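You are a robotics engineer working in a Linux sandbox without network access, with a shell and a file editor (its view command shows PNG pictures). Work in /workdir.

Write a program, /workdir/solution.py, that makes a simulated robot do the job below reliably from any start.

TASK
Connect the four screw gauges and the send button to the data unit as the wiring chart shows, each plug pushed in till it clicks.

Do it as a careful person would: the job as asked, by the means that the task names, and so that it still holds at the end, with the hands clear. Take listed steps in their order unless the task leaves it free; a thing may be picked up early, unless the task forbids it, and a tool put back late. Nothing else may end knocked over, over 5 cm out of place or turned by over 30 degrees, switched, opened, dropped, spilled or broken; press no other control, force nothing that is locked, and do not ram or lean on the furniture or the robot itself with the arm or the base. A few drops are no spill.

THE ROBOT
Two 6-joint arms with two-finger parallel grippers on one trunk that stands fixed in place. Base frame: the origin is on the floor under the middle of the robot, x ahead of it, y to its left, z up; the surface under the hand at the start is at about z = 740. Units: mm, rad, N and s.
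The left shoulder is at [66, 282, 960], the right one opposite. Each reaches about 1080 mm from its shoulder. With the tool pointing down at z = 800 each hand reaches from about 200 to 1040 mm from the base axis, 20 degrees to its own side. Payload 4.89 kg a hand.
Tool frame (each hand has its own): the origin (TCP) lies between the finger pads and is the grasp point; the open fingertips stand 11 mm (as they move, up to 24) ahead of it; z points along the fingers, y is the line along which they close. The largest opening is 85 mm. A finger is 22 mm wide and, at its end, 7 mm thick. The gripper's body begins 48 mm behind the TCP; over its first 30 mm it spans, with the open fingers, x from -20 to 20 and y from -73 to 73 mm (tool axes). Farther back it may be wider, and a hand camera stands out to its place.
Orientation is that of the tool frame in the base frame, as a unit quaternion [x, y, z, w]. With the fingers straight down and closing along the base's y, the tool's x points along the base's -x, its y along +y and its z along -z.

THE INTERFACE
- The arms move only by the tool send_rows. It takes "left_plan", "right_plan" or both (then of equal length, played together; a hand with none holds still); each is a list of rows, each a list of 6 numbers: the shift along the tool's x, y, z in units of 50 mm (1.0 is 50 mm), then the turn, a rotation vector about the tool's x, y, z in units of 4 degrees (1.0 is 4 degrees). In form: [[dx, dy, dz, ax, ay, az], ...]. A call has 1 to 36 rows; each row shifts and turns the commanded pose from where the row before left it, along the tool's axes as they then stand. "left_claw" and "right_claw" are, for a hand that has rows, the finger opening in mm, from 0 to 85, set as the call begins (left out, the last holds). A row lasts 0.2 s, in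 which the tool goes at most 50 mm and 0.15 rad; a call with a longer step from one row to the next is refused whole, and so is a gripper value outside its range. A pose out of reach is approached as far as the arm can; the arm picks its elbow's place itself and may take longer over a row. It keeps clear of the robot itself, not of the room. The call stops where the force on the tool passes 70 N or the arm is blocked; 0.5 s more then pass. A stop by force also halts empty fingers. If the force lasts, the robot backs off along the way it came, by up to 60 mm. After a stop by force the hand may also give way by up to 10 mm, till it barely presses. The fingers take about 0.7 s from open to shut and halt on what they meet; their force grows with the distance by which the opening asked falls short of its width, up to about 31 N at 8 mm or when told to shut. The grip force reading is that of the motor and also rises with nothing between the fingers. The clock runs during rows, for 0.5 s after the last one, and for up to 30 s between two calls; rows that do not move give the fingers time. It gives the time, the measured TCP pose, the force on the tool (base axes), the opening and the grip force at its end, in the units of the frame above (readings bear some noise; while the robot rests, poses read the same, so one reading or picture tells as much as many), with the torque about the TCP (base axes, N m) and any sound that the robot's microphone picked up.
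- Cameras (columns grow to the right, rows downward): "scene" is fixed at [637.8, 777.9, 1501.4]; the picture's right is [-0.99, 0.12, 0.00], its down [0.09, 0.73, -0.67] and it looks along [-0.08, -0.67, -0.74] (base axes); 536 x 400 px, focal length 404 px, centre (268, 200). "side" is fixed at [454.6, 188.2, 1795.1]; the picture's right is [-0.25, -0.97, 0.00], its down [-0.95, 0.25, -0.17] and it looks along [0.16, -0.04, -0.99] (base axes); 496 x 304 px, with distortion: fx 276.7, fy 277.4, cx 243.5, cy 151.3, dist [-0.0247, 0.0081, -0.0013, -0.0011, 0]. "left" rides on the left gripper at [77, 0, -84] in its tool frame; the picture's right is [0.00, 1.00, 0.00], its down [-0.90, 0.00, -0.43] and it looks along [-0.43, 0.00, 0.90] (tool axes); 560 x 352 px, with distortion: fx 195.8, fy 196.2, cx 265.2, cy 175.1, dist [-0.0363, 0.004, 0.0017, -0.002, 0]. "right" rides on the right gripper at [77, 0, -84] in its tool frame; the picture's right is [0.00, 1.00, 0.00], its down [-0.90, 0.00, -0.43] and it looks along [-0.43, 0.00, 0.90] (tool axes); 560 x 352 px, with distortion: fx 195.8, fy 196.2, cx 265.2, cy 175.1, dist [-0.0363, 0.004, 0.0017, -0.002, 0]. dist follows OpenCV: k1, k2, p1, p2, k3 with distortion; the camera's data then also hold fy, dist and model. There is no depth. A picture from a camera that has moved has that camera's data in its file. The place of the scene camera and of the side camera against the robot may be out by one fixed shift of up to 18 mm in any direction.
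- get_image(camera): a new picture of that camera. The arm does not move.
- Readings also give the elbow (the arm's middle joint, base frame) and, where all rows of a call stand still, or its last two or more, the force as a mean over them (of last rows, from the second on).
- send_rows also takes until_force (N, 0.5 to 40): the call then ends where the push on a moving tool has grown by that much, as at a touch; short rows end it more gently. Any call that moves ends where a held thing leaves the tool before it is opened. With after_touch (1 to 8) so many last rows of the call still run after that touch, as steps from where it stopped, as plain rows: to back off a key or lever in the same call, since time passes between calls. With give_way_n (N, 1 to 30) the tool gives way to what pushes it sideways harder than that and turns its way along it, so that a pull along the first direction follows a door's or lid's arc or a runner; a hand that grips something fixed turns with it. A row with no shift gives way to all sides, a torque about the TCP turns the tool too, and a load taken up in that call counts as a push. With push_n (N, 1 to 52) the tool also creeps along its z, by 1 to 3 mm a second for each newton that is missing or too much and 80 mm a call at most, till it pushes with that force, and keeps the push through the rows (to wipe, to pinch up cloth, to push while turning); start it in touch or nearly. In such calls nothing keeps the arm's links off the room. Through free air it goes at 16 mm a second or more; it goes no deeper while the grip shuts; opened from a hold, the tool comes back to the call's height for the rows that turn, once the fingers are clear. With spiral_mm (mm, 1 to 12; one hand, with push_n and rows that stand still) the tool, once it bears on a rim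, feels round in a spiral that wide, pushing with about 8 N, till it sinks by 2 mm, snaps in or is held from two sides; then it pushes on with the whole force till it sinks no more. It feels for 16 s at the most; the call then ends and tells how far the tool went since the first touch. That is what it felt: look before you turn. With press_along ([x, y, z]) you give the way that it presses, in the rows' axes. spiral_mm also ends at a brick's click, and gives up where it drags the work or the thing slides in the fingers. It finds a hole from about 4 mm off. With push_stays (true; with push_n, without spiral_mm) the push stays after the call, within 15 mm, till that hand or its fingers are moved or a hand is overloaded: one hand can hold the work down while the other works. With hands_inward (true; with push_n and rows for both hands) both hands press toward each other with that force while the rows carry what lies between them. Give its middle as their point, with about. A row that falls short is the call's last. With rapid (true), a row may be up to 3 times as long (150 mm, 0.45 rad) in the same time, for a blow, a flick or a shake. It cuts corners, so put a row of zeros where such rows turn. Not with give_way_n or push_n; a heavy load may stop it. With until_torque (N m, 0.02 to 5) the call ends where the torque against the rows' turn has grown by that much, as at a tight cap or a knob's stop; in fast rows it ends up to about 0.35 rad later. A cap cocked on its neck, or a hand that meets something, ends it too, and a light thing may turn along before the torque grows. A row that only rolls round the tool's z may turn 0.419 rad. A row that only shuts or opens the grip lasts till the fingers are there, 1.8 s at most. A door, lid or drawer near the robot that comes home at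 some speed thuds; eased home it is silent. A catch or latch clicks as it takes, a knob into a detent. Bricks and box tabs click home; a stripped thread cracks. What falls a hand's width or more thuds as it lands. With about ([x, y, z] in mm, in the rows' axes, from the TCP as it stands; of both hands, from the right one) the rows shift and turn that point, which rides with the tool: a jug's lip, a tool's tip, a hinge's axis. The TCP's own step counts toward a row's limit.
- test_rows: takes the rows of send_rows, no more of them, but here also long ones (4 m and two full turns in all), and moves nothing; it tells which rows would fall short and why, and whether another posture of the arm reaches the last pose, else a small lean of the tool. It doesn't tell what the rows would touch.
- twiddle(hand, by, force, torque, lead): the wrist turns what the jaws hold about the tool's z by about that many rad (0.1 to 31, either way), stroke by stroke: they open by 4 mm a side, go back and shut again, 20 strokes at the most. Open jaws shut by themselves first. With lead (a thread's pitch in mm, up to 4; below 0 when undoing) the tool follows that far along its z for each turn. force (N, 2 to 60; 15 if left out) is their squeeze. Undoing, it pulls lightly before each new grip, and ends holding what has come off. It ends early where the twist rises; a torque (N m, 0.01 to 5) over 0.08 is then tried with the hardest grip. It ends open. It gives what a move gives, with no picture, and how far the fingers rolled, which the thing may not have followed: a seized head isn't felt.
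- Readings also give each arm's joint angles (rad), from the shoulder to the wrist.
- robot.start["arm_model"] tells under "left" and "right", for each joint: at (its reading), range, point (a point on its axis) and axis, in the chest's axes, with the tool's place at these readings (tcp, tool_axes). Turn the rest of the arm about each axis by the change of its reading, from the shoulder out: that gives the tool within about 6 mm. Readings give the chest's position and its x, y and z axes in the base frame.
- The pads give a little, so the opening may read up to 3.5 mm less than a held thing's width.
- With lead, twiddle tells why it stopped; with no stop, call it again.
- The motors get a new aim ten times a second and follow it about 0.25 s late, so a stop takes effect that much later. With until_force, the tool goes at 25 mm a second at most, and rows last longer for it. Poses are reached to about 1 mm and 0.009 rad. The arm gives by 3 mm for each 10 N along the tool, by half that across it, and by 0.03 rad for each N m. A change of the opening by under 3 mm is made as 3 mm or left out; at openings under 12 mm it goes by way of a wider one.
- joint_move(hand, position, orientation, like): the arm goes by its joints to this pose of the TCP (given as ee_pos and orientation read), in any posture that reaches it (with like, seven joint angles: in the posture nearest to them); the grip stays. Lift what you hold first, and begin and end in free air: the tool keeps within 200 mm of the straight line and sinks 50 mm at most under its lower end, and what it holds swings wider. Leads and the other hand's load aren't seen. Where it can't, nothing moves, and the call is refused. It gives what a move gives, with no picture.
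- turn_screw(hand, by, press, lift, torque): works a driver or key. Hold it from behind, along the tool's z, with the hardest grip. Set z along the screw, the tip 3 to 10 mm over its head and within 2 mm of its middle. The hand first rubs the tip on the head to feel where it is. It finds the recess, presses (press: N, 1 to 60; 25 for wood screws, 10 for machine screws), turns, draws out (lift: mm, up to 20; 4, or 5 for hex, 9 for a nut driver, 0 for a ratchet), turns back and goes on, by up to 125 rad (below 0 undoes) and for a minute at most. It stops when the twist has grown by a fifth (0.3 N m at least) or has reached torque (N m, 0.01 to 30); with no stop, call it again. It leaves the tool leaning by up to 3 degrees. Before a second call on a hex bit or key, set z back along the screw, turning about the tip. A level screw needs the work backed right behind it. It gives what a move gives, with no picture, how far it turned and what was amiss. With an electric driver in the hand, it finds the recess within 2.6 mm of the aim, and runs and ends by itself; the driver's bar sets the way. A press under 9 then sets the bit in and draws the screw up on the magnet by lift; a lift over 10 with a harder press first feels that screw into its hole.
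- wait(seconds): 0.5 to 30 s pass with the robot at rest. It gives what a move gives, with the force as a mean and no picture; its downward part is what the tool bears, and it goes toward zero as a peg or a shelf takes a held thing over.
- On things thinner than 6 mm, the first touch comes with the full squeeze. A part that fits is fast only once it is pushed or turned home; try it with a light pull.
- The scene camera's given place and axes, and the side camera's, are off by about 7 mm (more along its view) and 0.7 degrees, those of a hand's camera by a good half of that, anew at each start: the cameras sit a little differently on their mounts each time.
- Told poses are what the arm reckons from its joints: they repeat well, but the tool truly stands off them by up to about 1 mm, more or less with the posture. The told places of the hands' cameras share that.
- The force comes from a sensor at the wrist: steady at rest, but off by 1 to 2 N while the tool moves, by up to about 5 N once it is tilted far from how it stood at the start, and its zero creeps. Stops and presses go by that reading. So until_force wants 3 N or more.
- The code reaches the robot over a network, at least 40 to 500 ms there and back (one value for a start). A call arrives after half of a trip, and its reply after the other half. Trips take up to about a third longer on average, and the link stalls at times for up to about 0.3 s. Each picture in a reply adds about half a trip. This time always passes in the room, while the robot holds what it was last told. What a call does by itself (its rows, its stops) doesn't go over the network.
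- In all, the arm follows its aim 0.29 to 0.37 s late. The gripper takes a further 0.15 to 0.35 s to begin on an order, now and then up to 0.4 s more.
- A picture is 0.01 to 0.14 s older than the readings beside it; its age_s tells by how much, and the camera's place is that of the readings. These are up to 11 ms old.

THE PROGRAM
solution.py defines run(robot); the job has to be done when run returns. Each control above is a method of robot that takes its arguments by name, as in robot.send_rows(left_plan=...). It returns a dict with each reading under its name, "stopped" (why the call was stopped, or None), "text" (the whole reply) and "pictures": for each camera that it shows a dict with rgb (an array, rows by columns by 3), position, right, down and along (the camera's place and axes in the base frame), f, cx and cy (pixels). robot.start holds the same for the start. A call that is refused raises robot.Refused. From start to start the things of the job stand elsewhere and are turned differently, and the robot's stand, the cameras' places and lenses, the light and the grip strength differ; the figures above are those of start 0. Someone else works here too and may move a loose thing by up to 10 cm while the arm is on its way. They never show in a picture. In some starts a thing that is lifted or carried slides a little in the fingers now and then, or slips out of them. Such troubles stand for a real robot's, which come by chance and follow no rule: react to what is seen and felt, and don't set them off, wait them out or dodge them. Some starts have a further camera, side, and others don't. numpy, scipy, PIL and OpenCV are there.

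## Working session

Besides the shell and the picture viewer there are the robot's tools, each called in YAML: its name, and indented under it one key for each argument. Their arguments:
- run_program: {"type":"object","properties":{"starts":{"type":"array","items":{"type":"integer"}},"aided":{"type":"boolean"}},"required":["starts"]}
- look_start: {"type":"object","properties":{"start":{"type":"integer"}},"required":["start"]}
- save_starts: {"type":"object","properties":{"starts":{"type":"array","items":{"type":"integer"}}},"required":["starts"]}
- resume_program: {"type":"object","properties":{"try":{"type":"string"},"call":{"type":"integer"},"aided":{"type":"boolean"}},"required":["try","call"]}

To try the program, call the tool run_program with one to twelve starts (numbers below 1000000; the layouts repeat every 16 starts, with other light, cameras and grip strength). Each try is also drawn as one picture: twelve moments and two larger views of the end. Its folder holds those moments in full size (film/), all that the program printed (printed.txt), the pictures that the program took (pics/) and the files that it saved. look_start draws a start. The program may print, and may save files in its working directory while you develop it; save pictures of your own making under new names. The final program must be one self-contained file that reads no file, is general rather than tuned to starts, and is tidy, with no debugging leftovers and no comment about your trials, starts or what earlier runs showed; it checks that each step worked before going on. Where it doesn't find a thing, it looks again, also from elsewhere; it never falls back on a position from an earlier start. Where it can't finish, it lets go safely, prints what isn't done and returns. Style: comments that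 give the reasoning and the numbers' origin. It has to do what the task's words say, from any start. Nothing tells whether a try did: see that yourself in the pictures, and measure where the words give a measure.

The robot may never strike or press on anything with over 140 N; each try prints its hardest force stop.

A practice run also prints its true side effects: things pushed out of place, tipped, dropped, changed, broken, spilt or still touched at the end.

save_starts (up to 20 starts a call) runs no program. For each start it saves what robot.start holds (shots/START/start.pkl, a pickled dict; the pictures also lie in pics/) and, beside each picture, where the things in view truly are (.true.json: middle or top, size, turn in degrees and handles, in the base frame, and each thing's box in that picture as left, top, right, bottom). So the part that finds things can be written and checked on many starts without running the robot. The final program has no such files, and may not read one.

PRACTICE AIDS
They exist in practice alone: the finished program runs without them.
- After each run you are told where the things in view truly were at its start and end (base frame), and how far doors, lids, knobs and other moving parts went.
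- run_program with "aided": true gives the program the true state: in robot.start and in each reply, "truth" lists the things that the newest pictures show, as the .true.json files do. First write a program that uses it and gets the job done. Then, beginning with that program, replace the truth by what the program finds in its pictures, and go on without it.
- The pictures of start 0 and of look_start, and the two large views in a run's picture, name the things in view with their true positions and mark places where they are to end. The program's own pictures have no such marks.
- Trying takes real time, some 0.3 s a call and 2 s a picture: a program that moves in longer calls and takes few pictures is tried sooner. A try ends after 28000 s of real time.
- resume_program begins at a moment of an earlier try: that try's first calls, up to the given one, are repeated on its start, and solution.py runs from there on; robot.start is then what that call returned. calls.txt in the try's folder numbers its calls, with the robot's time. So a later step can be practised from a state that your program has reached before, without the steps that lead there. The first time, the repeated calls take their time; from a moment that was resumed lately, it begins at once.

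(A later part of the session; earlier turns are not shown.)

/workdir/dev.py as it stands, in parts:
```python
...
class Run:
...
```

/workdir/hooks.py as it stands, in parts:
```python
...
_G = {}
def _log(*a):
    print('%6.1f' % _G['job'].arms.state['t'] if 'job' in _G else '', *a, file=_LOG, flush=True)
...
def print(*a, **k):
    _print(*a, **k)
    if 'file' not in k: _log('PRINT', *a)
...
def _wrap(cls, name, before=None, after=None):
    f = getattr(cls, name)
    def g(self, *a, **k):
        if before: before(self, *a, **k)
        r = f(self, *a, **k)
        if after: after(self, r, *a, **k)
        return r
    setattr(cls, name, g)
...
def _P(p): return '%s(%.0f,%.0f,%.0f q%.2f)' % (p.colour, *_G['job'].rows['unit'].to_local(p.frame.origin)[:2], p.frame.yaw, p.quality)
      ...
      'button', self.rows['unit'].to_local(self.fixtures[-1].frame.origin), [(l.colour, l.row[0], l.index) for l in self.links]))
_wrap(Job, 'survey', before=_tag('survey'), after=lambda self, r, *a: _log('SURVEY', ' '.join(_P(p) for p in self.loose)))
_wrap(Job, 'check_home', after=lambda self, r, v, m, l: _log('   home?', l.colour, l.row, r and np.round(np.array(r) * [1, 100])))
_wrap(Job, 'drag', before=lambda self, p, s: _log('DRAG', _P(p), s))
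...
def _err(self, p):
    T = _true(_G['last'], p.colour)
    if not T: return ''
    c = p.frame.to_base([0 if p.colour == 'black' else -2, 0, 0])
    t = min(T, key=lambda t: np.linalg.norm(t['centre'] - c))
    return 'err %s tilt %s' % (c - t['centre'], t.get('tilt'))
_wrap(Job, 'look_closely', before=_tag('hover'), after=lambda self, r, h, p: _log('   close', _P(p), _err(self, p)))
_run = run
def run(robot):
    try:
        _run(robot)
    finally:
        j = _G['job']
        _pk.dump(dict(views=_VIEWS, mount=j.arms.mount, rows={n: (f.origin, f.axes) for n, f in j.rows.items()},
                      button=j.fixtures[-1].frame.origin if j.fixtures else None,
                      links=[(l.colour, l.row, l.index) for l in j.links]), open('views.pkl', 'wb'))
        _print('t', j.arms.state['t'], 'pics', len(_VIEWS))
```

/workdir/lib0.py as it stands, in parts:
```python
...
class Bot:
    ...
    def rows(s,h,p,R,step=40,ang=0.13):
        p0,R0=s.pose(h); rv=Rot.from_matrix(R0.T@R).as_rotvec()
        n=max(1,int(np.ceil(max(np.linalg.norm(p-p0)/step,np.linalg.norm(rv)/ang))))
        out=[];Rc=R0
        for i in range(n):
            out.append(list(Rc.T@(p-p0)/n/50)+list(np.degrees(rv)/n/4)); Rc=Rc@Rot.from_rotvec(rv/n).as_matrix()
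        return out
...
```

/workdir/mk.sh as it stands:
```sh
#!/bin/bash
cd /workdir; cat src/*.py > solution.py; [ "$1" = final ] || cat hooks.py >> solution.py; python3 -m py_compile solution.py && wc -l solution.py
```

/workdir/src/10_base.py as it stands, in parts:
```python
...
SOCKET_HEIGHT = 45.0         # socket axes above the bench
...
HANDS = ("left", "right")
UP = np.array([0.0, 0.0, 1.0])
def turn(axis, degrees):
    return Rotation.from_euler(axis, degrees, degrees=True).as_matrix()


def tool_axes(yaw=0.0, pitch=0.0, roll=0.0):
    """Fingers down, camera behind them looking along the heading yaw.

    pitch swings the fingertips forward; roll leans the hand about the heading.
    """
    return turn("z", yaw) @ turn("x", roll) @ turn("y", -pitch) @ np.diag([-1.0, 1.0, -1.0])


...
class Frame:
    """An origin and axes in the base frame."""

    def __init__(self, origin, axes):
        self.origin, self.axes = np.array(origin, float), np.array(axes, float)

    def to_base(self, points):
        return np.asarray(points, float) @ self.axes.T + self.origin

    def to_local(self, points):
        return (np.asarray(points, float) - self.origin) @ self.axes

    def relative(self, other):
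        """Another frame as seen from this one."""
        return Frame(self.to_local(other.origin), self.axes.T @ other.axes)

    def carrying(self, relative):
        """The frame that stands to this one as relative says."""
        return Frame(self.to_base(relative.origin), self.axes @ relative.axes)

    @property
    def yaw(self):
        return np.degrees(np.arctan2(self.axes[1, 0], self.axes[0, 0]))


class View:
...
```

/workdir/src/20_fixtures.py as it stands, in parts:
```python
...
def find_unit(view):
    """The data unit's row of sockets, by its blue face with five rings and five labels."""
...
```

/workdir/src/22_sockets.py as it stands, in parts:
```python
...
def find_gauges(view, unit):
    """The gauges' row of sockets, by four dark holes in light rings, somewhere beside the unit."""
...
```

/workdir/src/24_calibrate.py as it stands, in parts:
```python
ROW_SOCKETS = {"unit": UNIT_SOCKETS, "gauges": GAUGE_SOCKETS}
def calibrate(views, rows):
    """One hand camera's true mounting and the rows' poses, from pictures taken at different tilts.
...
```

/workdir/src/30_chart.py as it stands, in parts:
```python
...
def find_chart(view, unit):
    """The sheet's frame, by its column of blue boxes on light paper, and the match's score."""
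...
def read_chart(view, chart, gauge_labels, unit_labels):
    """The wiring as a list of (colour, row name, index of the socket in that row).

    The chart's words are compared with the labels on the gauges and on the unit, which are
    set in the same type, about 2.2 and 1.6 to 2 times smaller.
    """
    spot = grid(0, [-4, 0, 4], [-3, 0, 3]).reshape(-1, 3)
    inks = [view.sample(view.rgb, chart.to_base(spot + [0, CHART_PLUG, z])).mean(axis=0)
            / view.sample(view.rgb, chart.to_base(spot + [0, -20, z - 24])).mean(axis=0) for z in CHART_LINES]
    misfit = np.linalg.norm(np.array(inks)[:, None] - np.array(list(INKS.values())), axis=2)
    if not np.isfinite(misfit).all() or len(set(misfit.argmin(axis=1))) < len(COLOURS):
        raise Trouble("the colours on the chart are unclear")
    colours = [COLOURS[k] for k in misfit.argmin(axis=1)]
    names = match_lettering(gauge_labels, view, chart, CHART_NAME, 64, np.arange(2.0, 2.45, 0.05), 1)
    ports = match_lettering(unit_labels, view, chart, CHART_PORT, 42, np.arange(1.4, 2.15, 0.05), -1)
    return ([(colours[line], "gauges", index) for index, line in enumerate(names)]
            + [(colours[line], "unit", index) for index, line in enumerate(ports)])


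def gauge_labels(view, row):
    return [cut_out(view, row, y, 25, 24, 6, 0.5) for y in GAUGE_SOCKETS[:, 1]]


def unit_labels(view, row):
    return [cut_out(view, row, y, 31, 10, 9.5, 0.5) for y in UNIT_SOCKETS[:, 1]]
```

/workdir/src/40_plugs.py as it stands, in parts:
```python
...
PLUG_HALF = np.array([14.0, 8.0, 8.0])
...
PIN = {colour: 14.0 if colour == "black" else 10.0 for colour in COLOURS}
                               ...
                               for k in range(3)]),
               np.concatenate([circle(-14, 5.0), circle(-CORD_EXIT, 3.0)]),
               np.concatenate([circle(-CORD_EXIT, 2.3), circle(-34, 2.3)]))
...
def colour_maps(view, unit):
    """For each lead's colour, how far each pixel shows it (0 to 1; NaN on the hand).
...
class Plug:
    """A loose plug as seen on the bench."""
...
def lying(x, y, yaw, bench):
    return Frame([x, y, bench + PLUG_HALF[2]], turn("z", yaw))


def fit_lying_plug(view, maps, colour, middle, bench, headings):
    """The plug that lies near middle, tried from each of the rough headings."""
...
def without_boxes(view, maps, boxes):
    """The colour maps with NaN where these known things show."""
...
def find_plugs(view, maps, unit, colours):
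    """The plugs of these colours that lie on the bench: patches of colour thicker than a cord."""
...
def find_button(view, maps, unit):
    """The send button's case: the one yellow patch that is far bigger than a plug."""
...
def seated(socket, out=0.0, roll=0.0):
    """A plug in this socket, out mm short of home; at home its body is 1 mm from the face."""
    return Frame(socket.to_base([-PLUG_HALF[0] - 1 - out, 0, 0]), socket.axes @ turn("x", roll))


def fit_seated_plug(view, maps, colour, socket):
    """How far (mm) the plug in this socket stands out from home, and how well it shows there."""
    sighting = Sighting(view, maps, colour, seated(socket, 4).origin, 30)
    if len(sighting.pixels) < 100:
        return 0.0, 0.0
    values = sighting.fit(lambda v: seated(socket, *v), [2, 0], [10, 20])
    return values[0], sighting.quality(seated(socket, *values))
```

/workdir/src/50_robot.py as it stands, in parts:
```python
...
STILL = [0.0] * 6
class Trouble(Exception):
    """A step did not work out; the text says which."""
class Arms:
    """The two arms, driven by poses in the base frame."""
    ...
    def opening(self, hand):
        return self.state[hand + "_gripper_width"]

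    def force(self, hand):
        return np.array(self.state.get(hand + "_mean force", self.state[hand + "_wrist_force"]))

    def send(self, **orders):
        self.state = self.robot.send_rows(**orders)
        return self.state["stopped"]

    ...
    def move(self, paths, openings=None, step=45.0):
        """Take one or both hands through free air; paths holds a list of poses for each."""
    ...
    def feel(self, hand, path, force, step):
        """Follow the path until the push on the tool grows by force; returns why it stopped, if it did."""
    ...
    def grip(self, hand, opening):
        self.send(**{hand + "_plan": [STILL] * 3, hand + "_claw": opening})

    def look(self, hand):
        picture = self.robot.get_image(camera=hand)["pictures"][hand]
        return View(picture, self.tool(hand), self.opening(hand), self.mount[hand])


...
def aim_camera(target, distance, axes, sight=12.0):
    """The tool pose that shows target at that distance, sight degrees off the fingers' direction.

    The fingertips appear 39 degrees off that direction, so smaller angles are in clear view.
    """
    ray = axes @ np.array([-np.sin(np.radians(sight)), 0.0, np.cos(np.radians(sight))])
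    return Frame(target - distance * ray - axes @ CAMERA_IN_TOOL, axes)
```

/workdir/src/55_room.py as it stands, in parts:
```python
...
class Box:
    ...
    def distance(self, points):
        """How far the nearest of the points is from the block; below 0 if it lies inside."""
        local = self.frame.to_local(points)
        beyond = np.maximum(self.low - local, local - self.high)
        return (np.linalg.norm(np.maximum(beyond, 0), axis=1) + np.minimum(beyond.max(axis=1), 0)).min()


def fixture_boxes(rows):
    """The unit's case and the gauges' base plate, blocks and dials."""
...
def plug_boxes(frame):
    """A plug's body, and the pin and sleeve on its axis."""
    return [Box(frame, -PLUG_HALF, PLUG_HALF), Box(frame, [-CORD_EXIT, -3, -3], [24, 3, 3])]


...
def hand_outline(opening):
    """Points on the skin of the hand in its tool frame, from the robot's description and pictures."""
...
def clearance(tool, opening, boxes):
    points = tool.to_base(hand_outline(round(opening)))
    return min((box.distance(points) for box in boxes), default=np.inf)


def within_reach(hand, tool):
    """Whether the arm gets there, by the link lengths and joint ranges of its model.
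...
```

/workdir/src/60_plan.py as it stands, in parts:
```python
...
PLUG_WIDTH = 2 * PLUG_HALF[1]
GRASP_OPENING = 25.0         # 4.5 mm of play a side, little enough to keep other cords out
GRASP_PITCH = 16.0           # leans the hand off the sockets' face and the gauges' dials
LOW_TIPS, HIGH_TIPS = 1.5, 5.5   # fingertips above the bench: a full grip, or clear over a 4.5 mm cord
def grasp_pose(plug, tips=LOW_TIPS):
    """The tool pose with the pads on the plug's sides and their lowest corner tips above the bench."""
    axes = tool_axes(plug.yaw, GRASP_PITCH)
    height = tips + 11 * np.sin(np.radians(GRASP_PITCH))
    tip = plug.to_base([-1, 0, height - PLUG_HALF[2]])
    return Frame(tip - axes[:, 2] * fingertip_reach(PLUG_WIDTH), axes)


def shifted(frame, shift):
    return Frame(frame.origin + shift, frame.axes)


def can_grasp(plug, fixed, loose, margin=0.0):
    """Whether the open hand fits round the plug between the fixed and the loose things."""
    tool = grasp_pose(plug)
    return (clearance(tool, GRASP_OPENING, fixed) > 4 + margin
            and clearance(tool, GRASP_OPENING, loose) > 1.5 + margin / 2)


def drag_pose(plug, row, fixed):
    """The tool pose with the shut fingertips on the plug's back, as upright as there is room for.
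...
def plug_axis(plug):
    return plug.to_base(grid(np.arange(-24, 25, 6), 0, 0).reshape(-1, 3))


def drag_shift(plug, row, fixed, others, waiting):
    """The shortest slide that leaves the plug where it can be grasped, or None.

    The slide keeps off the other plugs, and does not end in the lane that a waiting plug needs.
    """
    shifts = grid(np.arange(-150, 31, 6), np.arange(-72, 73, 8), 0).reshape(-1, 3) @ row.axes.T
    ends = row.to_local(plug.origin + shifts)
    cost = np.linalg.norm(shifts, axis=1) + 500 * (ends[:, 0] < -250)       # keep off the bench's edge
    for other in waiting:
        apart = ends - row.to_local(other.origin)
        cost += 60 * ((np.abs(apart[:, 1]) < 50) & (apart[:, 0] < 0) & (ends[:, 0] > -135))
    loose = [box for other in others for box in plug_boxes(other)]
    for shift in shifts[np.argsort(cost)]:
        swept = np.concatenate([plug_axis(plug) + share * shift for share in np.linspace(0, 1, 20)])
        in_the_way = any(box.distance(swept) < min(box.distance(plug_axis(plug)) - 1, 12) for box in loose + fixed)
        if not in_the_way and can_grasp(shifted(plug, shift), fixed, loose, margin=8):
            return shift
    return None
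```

View /workdir/v/a.png

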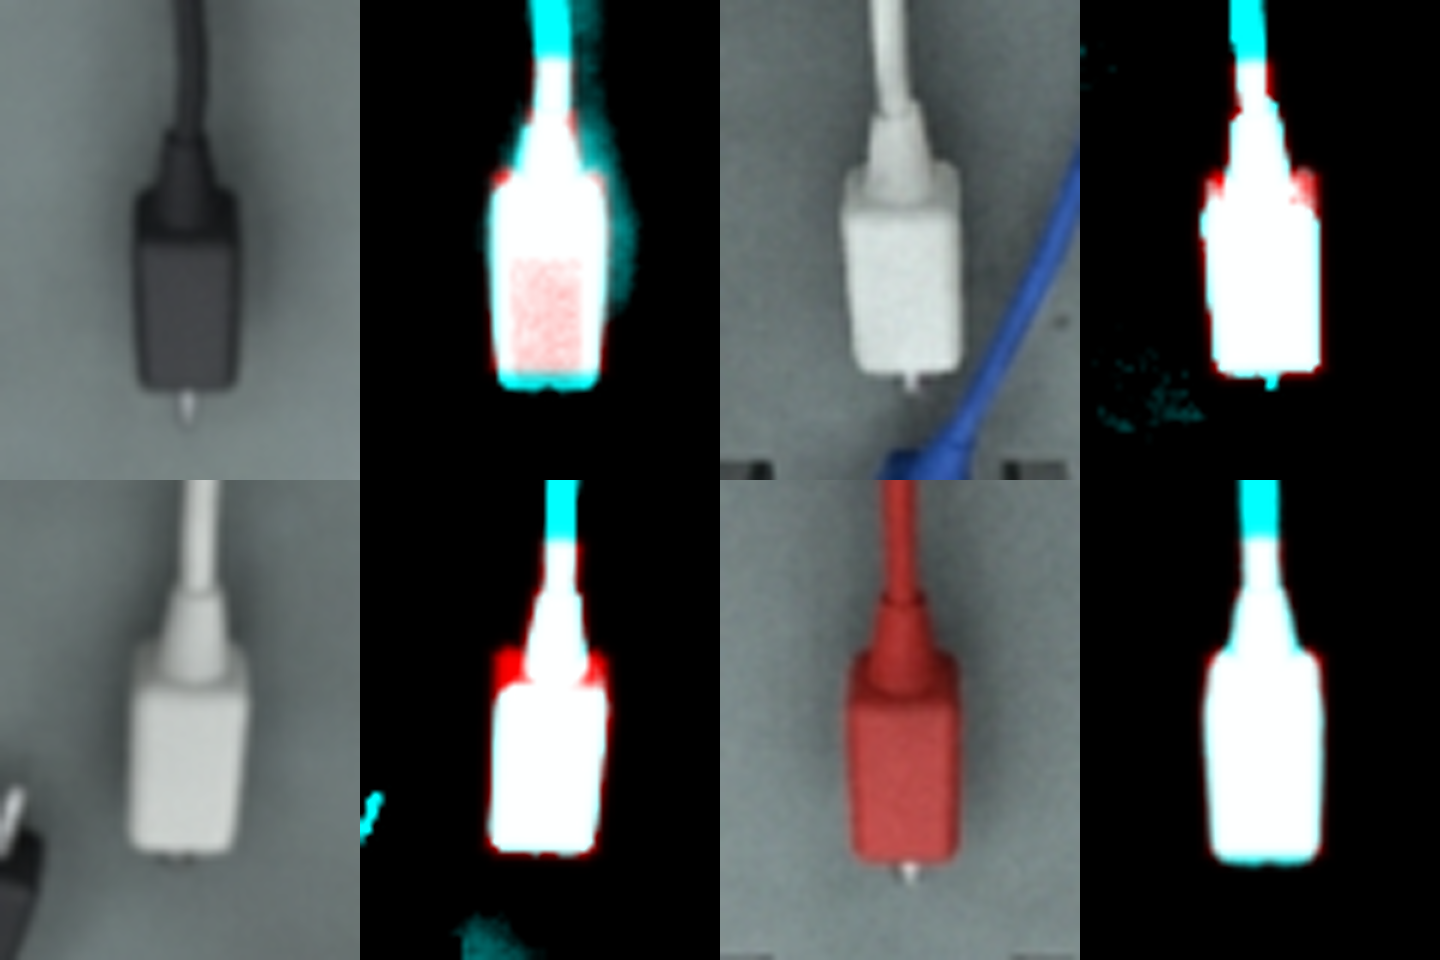

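```bash
cd /workdir && sed -i 's/circle(-14, 5.0), circle(-CORD_EXIT, 3.0)/circle(-14, 5.8), circle(-CORD_EXIT, 3.5)/' src/40_plugs.py && cat > src/70_job.py <<'E'


# ---------------------------------------------------------------------------
# The job
# ---------------------------------------------------------------------------
GOOD_SIGHT = 0.55            # plugs overlap their outline by 0.65 to 0.95, cords and shadows by under 0.5
HOVER = 55.0                 # from this far above a grasp the plug shows clear of the fingers
PUSH_N = 20.0                # a plug clicks at about 15 N and slides in the fingers at about 33 N
CORD_N = 6.0                 # a seated plug comes out at about 8 N
# A plug jams if it is over 5 degrees off the socket's axis, so steps of 4 cannot miss it.
ROCKING = (-4, 4, -8, 8, -12, 12, -16)
# Hand tilts (yaw, pitch, roll) and distances for measuring the sockets.
MEASURING_VIEWS = ((0, 55, 0, 260), (35, 25, 0, 240), (0, 15, 0, 220), (-35, 25, 0, 240),
                   (0, 35, -30, 220), (0, 35, 30, 220), (0, 40, 0, 190))
# Shifts of a viewpoint for looking again from elsewhere.
ELSEWHERE = np.array([[0, 0, 0], [-30, 110, 20], [-30, -110, 20], [-80, 0, 50]], float)
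OWN_ROW = {"left": "gauges", "right": "unit"}


def from_somewhere(look):
    """The result of look(shift) from the first viewpoint where it works."""
    for shift in ELSEWHERE[:-1]:
        try:
            return look(shift)
        except Trouble as trouble:
            print(f"Looking again, as {trouble}.")
    return look(ELSEWHERE[-1])


class Link:
    """One plug's place in the wiring, and how far it has got."""

    def __init__(self, colour, row, index, socket):
        self.colour, self.row, self.index, self.socket = colour, row, index, socket
        self.home = False
        self.out = None          # mm short of home, while the plug hangs in the socket
        self.tries = 0

    @property
    def empty(self):
        return not self.home and self.out is None

    def __str__(self):
        return f"{self.colour} plug into socket {self.index + 1} from the left of the {self.row}"


class Job:
    def __init__(self, robot):
        self.arms = Arms(robot)
        self.rows, self.links, self.fixtures = {}, [], []
        self.loose = []

    # ----- getting to know the bench -----

    def locate_unit(self, shift):
        self.arms.move({"right": [Frame(shift + [480, -60, 1050], tool_axes(0, 30))],
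                        "left": [Frame(shift + [500, 450, 1050], tool_axes(0, 30))]})
        score, self.rows["unit"] = find_unit(self.arms.look("right"))
        if score < 0.72:
            raise Trouble("the data unit was not found")

    def locate_gauges(self, shift):
        unit = self.rows["unit"]
        pose = aim_camera(unit.to_base([0, 350, 0]), 260, tool_axes(unit.yaw, 40), 18)
        self.arms.move({"left": [shifted(pose, shift)], "right": [shifted(self.lookout("right"), shift)]})
        score, self.rows["gauges"] = find_gauges(self.arms.look("left"), unit)
        if score < 0.7:
            raise Trouble("the gauges were not found")

    def measuring_look(self, shift, yaw, pitch, roll, distance):
        """One picture of each hand's own row of sockets; both hands tilt alike, so they keep apart."""
        paths = {}
        for hand, aside, extra in (("left", 20, 20), ("right", -10, 0)):
            row = self.rows[OWN_ROW[hand]]
            pose = aim_camera(row.to_base([0, aside, 0]), distance + extra, tool_axes(row.yaw + yaw, pitch, roll), 18)
            paths[hand] = [shifted(pose, shift / 3)]
        self.arms.move(paths)
        return {hand: self.arms.look(hand) for hand in HANDS}

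    def measure_rows(self, shift):
        looks = [self.measuring_look(shift, *tilt) for tilt in MEASURING_VIEWS]
        for hand, name in OWN_ROW.items():
            self.arms.mount[hand], rows = calibrate([look[hand] for look in looks], self.rows)
            self.rows[name] = rows[name]
        return looks[-1]

    def read_wiring(self, shift, close):
        unit = self.rows["unit"]
        if shift.any():
            close = self.measuring_look(shift, *MEASURING_VIEWS[-1])
        self.arms.move({"right": [Frame(unit.to_base(shift + [-110, -50, 330]), tool_axes(unit.yaw, 58))],
                        "left": [shifted(self.lookout("left"), shift)]})
        view = self.arms.look("right")
        score, chart = find_chart(view, unit)
        if score < 0.8:
            raise Trouble("the wiring chart was not found")
        wiring = read_chart(view, chart, gauge_labels(close["left"], self.rows["gauges"]),
                            unit_labels(close["right"], unit))
        self.links = [Link(colour, name, index, shifted(self.rows[name], self.rows[name].axes @ ROW_SOCKETS[name][index]))
                      for colour, name, index in wiring]

    def locate_button(self, shift):
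        self.arms.move({hand: [shifted(self.lookout(hand), shift)] for hand in HANDS})
        view, unit = self.arms.look("right"), self.rows["unit"]
        self.fixtures = fixture_boxes(self.rows) + [find_button(view, colour_maps(view, unit), unit)]

    def prepare(self):
        from_somewhere(self.locate_unit)
        from_somewhere(self.locate_gauges)
        close = from_somewhere(self.measure_rows)
        from_somewhere(lambda shift: self.read_wiring(shift, close))
        from_somewhere(self.locate_button)

    @property
    def bench(self):
        return np.mean([row.origin[2] for row in self.rows.values()]) - SOCKET_HEIGHT

    def fixed(self, links=None):
        """All that the hand must not touch: the fixtures and the plugs in these (or the filled) sockets."""
        links = [link for link in self.links if not link.empty] if links is None else links
        return self.fixtures + [box for link in links for box in plug_boxes(seated(link.socket, link.out or 0))]

    def lookout(self, hand):
        """From here a hand's camera sees its half of the bench, from the sockets to the front edge."""
        row = self.rows[OWN_ROW[hand]]
        return Frame(row.to_base([-100, 40 if hand == "left" else -50, 190]), tool_axes(row.yaw))

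    def survey(self, shift):
        """Check the plugs in the sockets and find the loose ones."""
        self.arms.move({hand: [shifted(self.lookout(hand), shift)] for hand in HANDS}, dict.fromkeys(HANDS, 85))
        unit = self.rows["unit"]
        views = {hand: self.arms.look(hand) for hand in HANDS}
        maps = {hand: colour_maps(view, unit) for hand, view in views.items()}
        for hand, link in itertools.product(HANDS, self.links):
            if link.tries and link.row == OWN_ROW[hand] and not shift.any():
                self.check_socket(views[hand], maps[hand], link)
        wanted = [link.colour for link in self.links if link.empty]
        found = [plug for hand, view in views.items()
                 for plug in find_plugs(view, without_boxes(view, maps[hand], self.fixed()), unit, set(wanted))]
        self.loose = []
        # The two views overlap; of two sightings of a plug, the nearer and clearer one counts.
        for plug in sorted(found, key=lambda p: p.distance / 1000 - p.quality):
            same = [p for p in self.loose if p.colour == plug.colour]
            if (plug.quality > GOOD_SIGHT and len(same) < wanted.count(plug.colour)
                    and all(np.linalg.norm(p.frame.origin - plug.frame.origin) > 15 for p in same)):
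                self.loose.append(plug)

    def check_socket(self, view, maps, link):
        """A plug jumps its last 5 mm as it clicks, so one that has not clicked shows that far out."""
        out, quality = fit_seated_plug(view, maps, link.colour, link.socket)
        if quality > GOOD_SIGHT and out < 14:
            link.home = out < 3
            link.out = None if link.home else out
        elif quality < 0.42 or not link.home:
            link.home, link.out = False, None
        return out, quality

    # ----- choosing the next step -----

    def others(self, plug):
        return [other.frame for other in self.loose if other is not plug]

    def graspable(self, plug, fixed):
        return can_grasp(plug.frame, fixed, self.others(plug))

    def link_for(self, plug):
        """A lead's ends keep their sides: the one farther left goes to the socket farther left."""
        links = sorted((link for link in self.links if link.colour == plug.colour and link.empty),
                       key=lambda link: link.socket.origin[1])
        ends = sorted((p for p in self.loose if p.colour == plug.colour), key=lambda p: p.frame.origin[1])
        if len(ends) == len(links):
            return links[ends.index(plug)]
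        return links[-1] if plug.frame.axes[1, 0] > 0 else links[0]

    def hand_for(self, poses):
        """The hand on whose side the last pose lies, if it reaches all the poses, else the other."""
        middle = np.mean([row.origin[1] for row in self.rows.values()])
        for hand in HANDS if poses[-1].origin[1] > middle else HANDS[::-1]:
            if all(within_reach(hand, pose) for pose in poses):
                return hand
        raise Trouble("neither hand reaches the plug and its socket")

    def from_face(self, plug):
        return -self.rows["unit"].to_local(plug.frame.origin)[0]

    def buries(self, plug):
        """Whether this plug, once in its socket, would keep the hand from a loose one below it."""
        fixed = self.fixed([self.link_for(plug)])
        return any(drag_pose(other, self.rows["unit"], fixed) is None for other in self.others(plug))

    def try_drag(self, plugs, blocked):
        """Slide the first of these plugs that can be slid, best to where no later plug will be in the way."""
        unit = self.rows["unit"]
        for plug in plugs:
            waiting = [other.frame for other in blocked if other is not plug]
            for fixed, margin in ((self.fixed(self.links), 8), (self.fixed(), 5)):
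                shift = drag_shift(plug.frame, unit, fixed, self.others(plug), waiting, margin)
                if shift is not None and drag_pose(plug.frame, unit, self.fixed()):
                    self.drag(plug, shift)
                    return True
        return False

    def step(self):
        for link in self.links:
            if link.out is not None:
                return self.push_again(link)
        blocked = [plug for plug in self.loose if not self.graspable(plug, self.fixed())]
        if self.try_drag(sorted(blocked, key=self.from_face, reverse=True), blocked):
            return None
        ready = sorted((plug for plug in self.loose if plug not in blocked),
                       key=lambda p: self.from_face(p) + 40 * self.link_for(p).tries + 300 * self.buries(p))
        if not ready:
            raise Lost("no plug shows that can be taken")
        return self.connect(ready[0], self.link_for(ready[0]))

    # ----- handling plugs -----

    def approach(self, hand, pose, opening, sides):
        """Take one hand above a pose, and the other well aside from all the given y."""
        other = HANDS[hand == "left"]
        rest = self.lookout(other)
        y = max(rest.origin[1], max(sides) + 400) if other == "left" else min(rest.origin[1], min(sides) - 400)
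        parked = Frame([min(rest.origin[0], 600), y, rest.origin[2] + 30], rest.axes)
        self.arms.move({hand: [shifted(pose, HOVER * UP)], other: [parked]}, {hand: opening})

    def look_closely(self, hand, plug):
        """Measure the plug anew from just above it; it may have been moved in the meantime."""
        view = self.arms.look(hand)
        maps = without_boxes(view, colour_maps(view, self.rows["unit"]), self.fixed())
        fresh = fit_lying_plug(view, maps, plug.colour, plug.frame.origin, self.bench, [plug.frame.yaw])
        if fresh.quality < GOOD_SIGHT or np.linalg.norm(fresh.frame.origin - plug.frame.origin) > 10:
            raise Trouble(f"the {plug.colour} plug is not where it was seen")
        plug.frame, plug.quality = fresh.frame, fresh.quality

    def drag(self, plug, shift):
        """Slide a plug under the shut fingertips, which grip it better than the bench does."""
        unit = self.rows["unit"]
        pose = drag_pose(plug.frame, unit, self.fixed())
        hand = self.hand_for([pose])
        self.approach(hand, pose, 0, [pose.origin[1]])
        self.look_closely(hand, plug)
        pose = drag_pose(plug.frame, unit, self.fixed()) or pose
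        self.arms.move({hand: [shifted(pose, 12 * UP)]})
        try:
            if not self.arms.feel(hand, [shifted(pose, -4 * UP)], 4, step=1.0):
                raise Trouble(f"the fingers missed the {plug.colour} plug")
            # 2 mm deeper press with about 6 N. Going 8 mm too far leaves any cord pushed along well aside.
            start = shifted(self.arms.tool(hand), -2 * UP)
            beyond = shifted(start, shift * (1 + 8 / np.linalg.norm(shift)))
            self.arms.move({hand: [start, beyond, shifted(start, shift)]}, step=3.0)
        finally:
            self.arms.move({hand: [shifted(self.arms.tool(hand), HOVER * UP)]})

    def close_on_plug(self, hand):
        self.arms.grip(hand, 0)
        return self.holds_plug(hand)

    def holds_plug(self, hand):
        """A plug alone reads 16 mm; with a cord beside it, or askew, it reads more."""
        return abs(self.arms.opening(hand) - PLUG_WIDTH) < 1.2

    def pick(self, hand, plug):
        """Grip the plug; returns the tool's pose in the plug's frame."""
        self.arms.move({hand: [shifted(grasp_pose(plug.frame), 24 * UP)]})
        for tips in (LOW_TIPS, HIGH_TIPS):
            pose = grasp_pose(plug.frame, tips)
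            if self.arms.feel(hand, [pose], 4, step=2.0):
                if tips + self.arms.tool(hand).origin[2] - pose.origin[2] > HIGH_TIPS + 2:
                    raise Trouble(f"the fingers met something on top of the {plug.colour} plug")
                self.arms.move({hand: [shifted(self.arms.tool(hand), 1.2 * UP)]})
            if self.close_on_plug(hand):
                return plug.frame.relative(self.arms.tool(hand))
            self.arms.grip(hand, GRASP_OPENING)
        raise Trouble(f"the fingers did not close on the {plug.colour} plug alone")

    def carry(self, hand, hold, path):
        """Take the held plug through these poses of it, without pulling on a cord."""
        stopped = self.arms.feel(hand, [frame.carrying(hold) for frame in path], CORD_N, step=5.0)
        if not self.holds_plug(hand):
            raise Trouble("the plug slipped out of the fingers")
        if stopped:
            raise Trouble("the plug or its cord met something on the way")

    def held(self, hand, hold):
        """Where the plug in this hand is."""
        return self.arms.tool(hand).carrying(hold.relative(Frame(np.zeros(3), np.eye(3))))

    def push(self, hand, link, rows, **how):
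        along = self.arms.tool(hand).axes.T @ link.socket.axes[:, 0]
        self.arms.send(**{hand + "_plan": [STILL] * rows}, push_n=PUSH_N, press_along=along.tolist(), **how)
        return self.arms.clicked

    def push_and_rock(self, hand, hold, link):
        """Push the plug straight in; if it sticks, rock it about its pin under the push. True on the click."""
        if self.push(hand, link, 10):
            return True
        start = self.held(hand, hold)
        pin = np.array([PLUG_HALF[0] + PIN[link.colour] - 3, 0, 0])
        fixed = self.fixed([other for other in self.links if not other.empty and other is not link])
        for angle in ROCKING:
            axes = start.axes @ turn("y", angle)
            tool = Frame(self.held(hand, hold).to_base(pin) - axes @ pin, axes).carrying(hold)
            if self.holds_plug(hand) and clearance(shifted(tool, 5 * axes[:, 0]), PLUG_WIDTH, fixed) > 1:
                self.arms.move({hand: [tool]})
                if self.arms.clicked or self.push(hand, link, 4):
                    return True
        return False

    def insert(self, hand, hold, link):
        """The socket's funnel takes the pin from 2.5 mm off; from farther it has to be felt for."""
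        before = seated(link.socket, PIN[link.colour] + 4).carrying(hold)
        self.arms.feel(hand, [before], CORD_N, step=5.0)
        link.home = self.push_and_rock(hand, hold, link)
        if not link.home and self.holds_plug(hand):
            self.arms.move({hand: [shifted(self.arms.tool(hand), -15 * link.socket.axes[:, 0]), before]}, step=5.0)
            link.home = self.push(hand, link, 3, spiral_mm=7) or self.push_and_rock(hand, hold, link)
        if not link.home:
            self.arms.move({hand: [shifted(self.arms.tool(hand), -25 * link.socket.axes[:, 0])]}, step=5.0)
            raise Trouble(f"the {link.colour} plug did not click")

    def put_down(self, hand, hold, plug):
        """Lay the held plug on the nearest place where it can be taken up afresh."""
        here, unit = self.held(hand, hold), self.rows["unit"]
        for back in range(0, 150, 10):
            spot = lying(*(here.origin - back * unit.axes[:, 0])[:2], here.yaw, self.bench)
            if can_grasp(spot, self.fixed(), self.others(plug), margin=8):
                path = [shifted(spot, (here.origin[2] - spot.origin[2]) * UP), shifted(spot, UP)]
                self.arms.feel(hand, [frame.carrying(hold) for frame in path], CORD_N, step=4.0)
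                return

    def let_go(self, hand):
        self.arms.grip(hand, GRASP_OPENING)
        tool = self.arms.tool(hand)
        self.arms.move({hand: [shifted(tool, -HOVER * tool.axes[:, 2])]}, step=20.0)

    def connect(self, plug, link):
        link.tries += 1
        hand = self.hand_for([grasp_pose(plug.frame), grasp_pose(seated(link.socket))])
        self.approach(hand, grasp_pose(plug.frame), GRASP_OPENING, [plug.frame.origin[1], link.socket.origin[1]])
        self.look_closely(hand, plug)
        hold = None
        try:
            hold = self.pick(hand, plug)
            # The plug passes just over the seated ones, and rises a little toward its cord to keep that slack.
            above = shifted(seated(link.socket, 40), 30 * UP)
            lifted = Frame(plug.frame.to_base([-15, 0, above.origin[2] - plug.frame.origin[2]]), plug.frame.axes)
            self.carry(hand, hold, [lifted, above])
            self.insert(hand, hold, link)
        finally:
            if hold and not link.home and self.holds_plug(hand):
                self.put_down(hand, hold, plug)
            self.let_go(hand)

    def push_again(self, link):
        """Take hold of a plug that hangs in its socket and push it home."""
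        link.tries += 1
        plug = Plug(link.colour, seated(link.socket, link.out))
        pose = grasp_pose(plug.frame)
        hand = self.hand_for([pose])
        self.approach(hand, pose, GRASP_OPENING + 4, [pose.origin[1]])
        hold = plug.frame.relative(pose)
        try:
            if self.arms.feel(hand, [pose], 4, step=3.0) or not self.close_on_plug(hand):
                raise Trouble(f"the fingers did not get round the {link.colour} plug")
            link.home, link.out = self.push_and_rock(hand, hold, link), None
            if not link.home:
                self.arms.move({hand: [shifted(self.arms.tool(hand), -30 * link.socket.axes[:, 0])]}, step=5.0)
                self.put_down(hand, hold, plug)
        finally:
            self.let_go(hand)

    def work(self):
        self.prepare()
        lost = 0
        for _ in range(ROUNDS):
            self.survey(ELSEWHERE[lost % len(ELSEWHERE)])
            if all(link.home for link in self.links):
                return
            try:
                self.step()
                lost = 0
            except Trouble as trouble:
                print(f"Trying again, as {trouble}.")
                lost = lost + 1 if isinstance(trouble, Lost) else 0
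                if lost > len(ELSEWHERE):
                    raise


ROUNDS = 30


class Lost(Trouble):
    """Nothing to work on was seen."""


def run(robot):
    job = Job(robot)
    try:
        job.work()
    except (Trouble, robot.Refused) as trouble:
        print("Stopped:", trouble)
    for link in job.links:
        if not link.home:
            print("Not done:", link)
E
python3 - <<'E'
p='/workdir/src/60_plan.py';s=open(p).read()
s=s.replace('''def can_grasp(plug, fixed, loose, margin=0.0):
    """Whether the open hand fits round the plug between the fixed and the loose things."""
    tool = grasp_pose(plug)
''','''def can_grasp(plug, fixed, others, margin=0.0):
    """Whether the open hand fits round the plug between the fixed things and the other plugs."""
    tool = grasp_pose(plug)
    loose = [box for other in others for box in plug_boxes(other)]
''')
s=s.replace("def drag_shift(plug, row, fixed, others, waiting):","def drag_shift(plug, row, fixed, others, waiting, margin):")
s=s.replace("can_grasp(shifted(plug, shift), fixed, loose, margin=8)","can_grasp(shifted(plug, shift), fixed, others, margin)")
s=s.replace("GRASP_PITCH = 16.0 ","GRASP_PITCH = 20.0 ")
s=s.replace('''    for shift in shifts[np.argsort(cost)]:
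        swept = np.concatenate([plug_axis(plug) + share * shift for share in np.linspace(0, 1, 20)])
        in_the_way = any(box.distance(swept) < min(box.distance(plug_axis(plug)) - 1, 12) for box in loose + fixed)
''','''    axis = plug_axis(plug)
    gaps = [(box, min(box.distance(axis) - 1, 12)) for box in loose + fixed if box.distance(axis) < 190]
    for shift in shifts[np.argsort(cost)]:
        swept = (axis + np.linspace(0, 1, 20)[:, None, None] * shift).reshape(-1, 3)
        in_the_way = any(box.distance(swept) < gap for box, gap in gaps)
''')
open(p,'w').write(s)
p='/workdir/src/55_room.py';s=open(p).read()
s=s.replace('''    points = tool.to_base(hand_outline(round(opening)))
    return min((box.distance(points) for box in boxes), default=np.inf)''','''    """The gap between the hand and the nearest box; boxes far from the fingers cannot be that."""
    points = tool.to_base(hand_outline(round(opening)))
    return min((box.distance(points) for box in boxes if box.distance(tool.origin[None]) < 170), default=np.inf)''')
open(p,'w').write(s)
p='/workdir/src/50_robot.py';s=open(p).read()
s=s.replace('''    def force(self, hand):
        return np.array(self.state.get(hand + "_mean force", self.state[hand + "_wrist_force"]))
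''','''    @property
    def clicked(self):
        """Whether the microphone heard a plug snap in during the last call."""
        return "snap" in str(self.state.get("heard"))
''')
open(p,'w').write(s)
p='/workdir/src/30_chart.py';s=open(p).read()
s=s.replace('''    return ([(colours[line], "gauges", index) for index, line in enumerate(names)]''','''    return ([(colours[line], "gauges", index) for index, line in enumerate(names)]''')
open(p,'w').write(s)
p='/workdir/hooks.py';s=open(p).read()
s=s.replace("'check_home'","'check_socket'").replace("after=lambda self, r, v, m, l: _log('   home?', l.colour, l.row, r and np.round(np.array(r) * [1, 100])))",
 "after=lambda self, r, v, m, l: _G.setdefault('hm', []).append('%s%s:%.1f/%.0f%s' % (l.colour[:3], l.row[0], r[0], r[1] * 100, '' if l.home else '!')))")
s=s.replace("' '.join(_P(p) for p in self.loose)))","' '.join(_P(p) for p in self.loose), '||', ' '.join(_G.pop('hm', []))))")
s=s.replace("_run = run",'''def _held(self, hand, hold, link):
    _G['tag'] = 'held'; self.arms.look(hand)
    p = Plug(link.colour, self.held(hand, hold)); _log('   held', _err(self, p))
_wrap(Job, 'insert', before=_held)
_wrap(Job, 'push_again', before=lambda self, l: _log('PUSH AGAIN', l, l.out))
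_wrap(Job, 'put_down', before=lambda self, *a: _log('PUT DOWN'))
_wrap(Job, 'push', after=lambda self, r, *a, **k: _G.__setitem__('pushes', _G.get('pushes', 0) + 1))
_wrap(Job, 'drag', before=lambda self, *a: _G.__setitem__('drags', _G.get('drags', 0) + 1))
_run = run''')
s=s.replace("'pics', len(_VIEWS))","'pics', len(_VIEWS), 'pushes', _G.get('pushes'), 'drags', _G.get('drags'), 'tries', [l.tries for l in j.links], 'cpu %.0f' % _time.process_time())")
open(p,'w').write(s)
E
./mk.sh; python3 - <<'E'
import sys; sys.path.insert(0,'/workdir')
from dev import *
R=Run('011_start0');F=fixture_boxes(R.rows)
for l in (R.links[0],R.links[5]):
  for out in (0,5):
    pl=seated(l.socket,out);hold=pl.relative(grasp_pose(pl));pin=np.array([21.,0,0])
    print(l,out,[(a,round(clearance(Frame(pl.to_base(pin)-turn('y',a)@pin,turn('y',a)).carrying(hold),16,F),1)) for a in (0,)+ROCKING])
for l in (R.links[0],R.links[5]):
    print([(d,round(clearance(grasp_pose(lying(l.socket.origin[0]-d,l.socket.origin[1],90,740)),25,F),1)) for d in (55,60,65,70,75)])
print(R.U.to_local(find_button(R[18],colour_maps(R[18],R.U),R.U).frame.origin))
E
```

```text
1266 solution.py
red plug into socket 1 from the left of the gauges 0 [(0, np.float64(5.7)), (-4, np.float64(5.7)), (4, np.float64(5.6)), (-8, np.float64(5.7)), (8, np.float64(4.1)), (-12, np.float64(5.6)), (12, np.float64(-2.4)), (-16, np.float64(5.5))]
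red plug into socket 1 from the left of the gauges 5 [(0, np.float64(10.7)), (-4, np.float64(10.7)), (4, np.float64(10.6)), (-8, np.float64(10.7)), (8, np.float64(8.9)), (-12, np.float64(10.6)), (12, np.float64(2.6)), (-16, np.float64(10.5))]
red plug into socket 2 from the left of the unit 0 [(0, np.float64(5.7)), (-4, np.float64(5.7)), (4, np.float64(5.6)), (-8, np.float64(5.7)), (8, np.float64(3.8)), (-12, np.float64(5.6)), (12, np.float64(1.1)), (-16, np.float64(5.5))]
red plug into socket 2 from the left of the unit 5 [(0, np.float64(10.7)), (-4, np.float64(10.7)), (4, np.float64(10.6)), (-8, np.float64(10.7)), (8, np.float64(8.8)), (-12, np.float64(10.6)), (12, np.float64(6.1)), (-16, np.float64(10.5))]
[(55, np.float64(-5.4)), (60, np.float64(-3.0)), (65, np.float64(-0.4)), (70, np.float64(4.4)), (75, np.float64(8.2))]
[(55, np.float64(-13.0)), (60, np.float64(-8.0)), (65, np.float64(-3.0)), (70, np.float64(2.0)), (75, np.float64(7.0))]
[  -6.68 -206.78  -20.  ]
```

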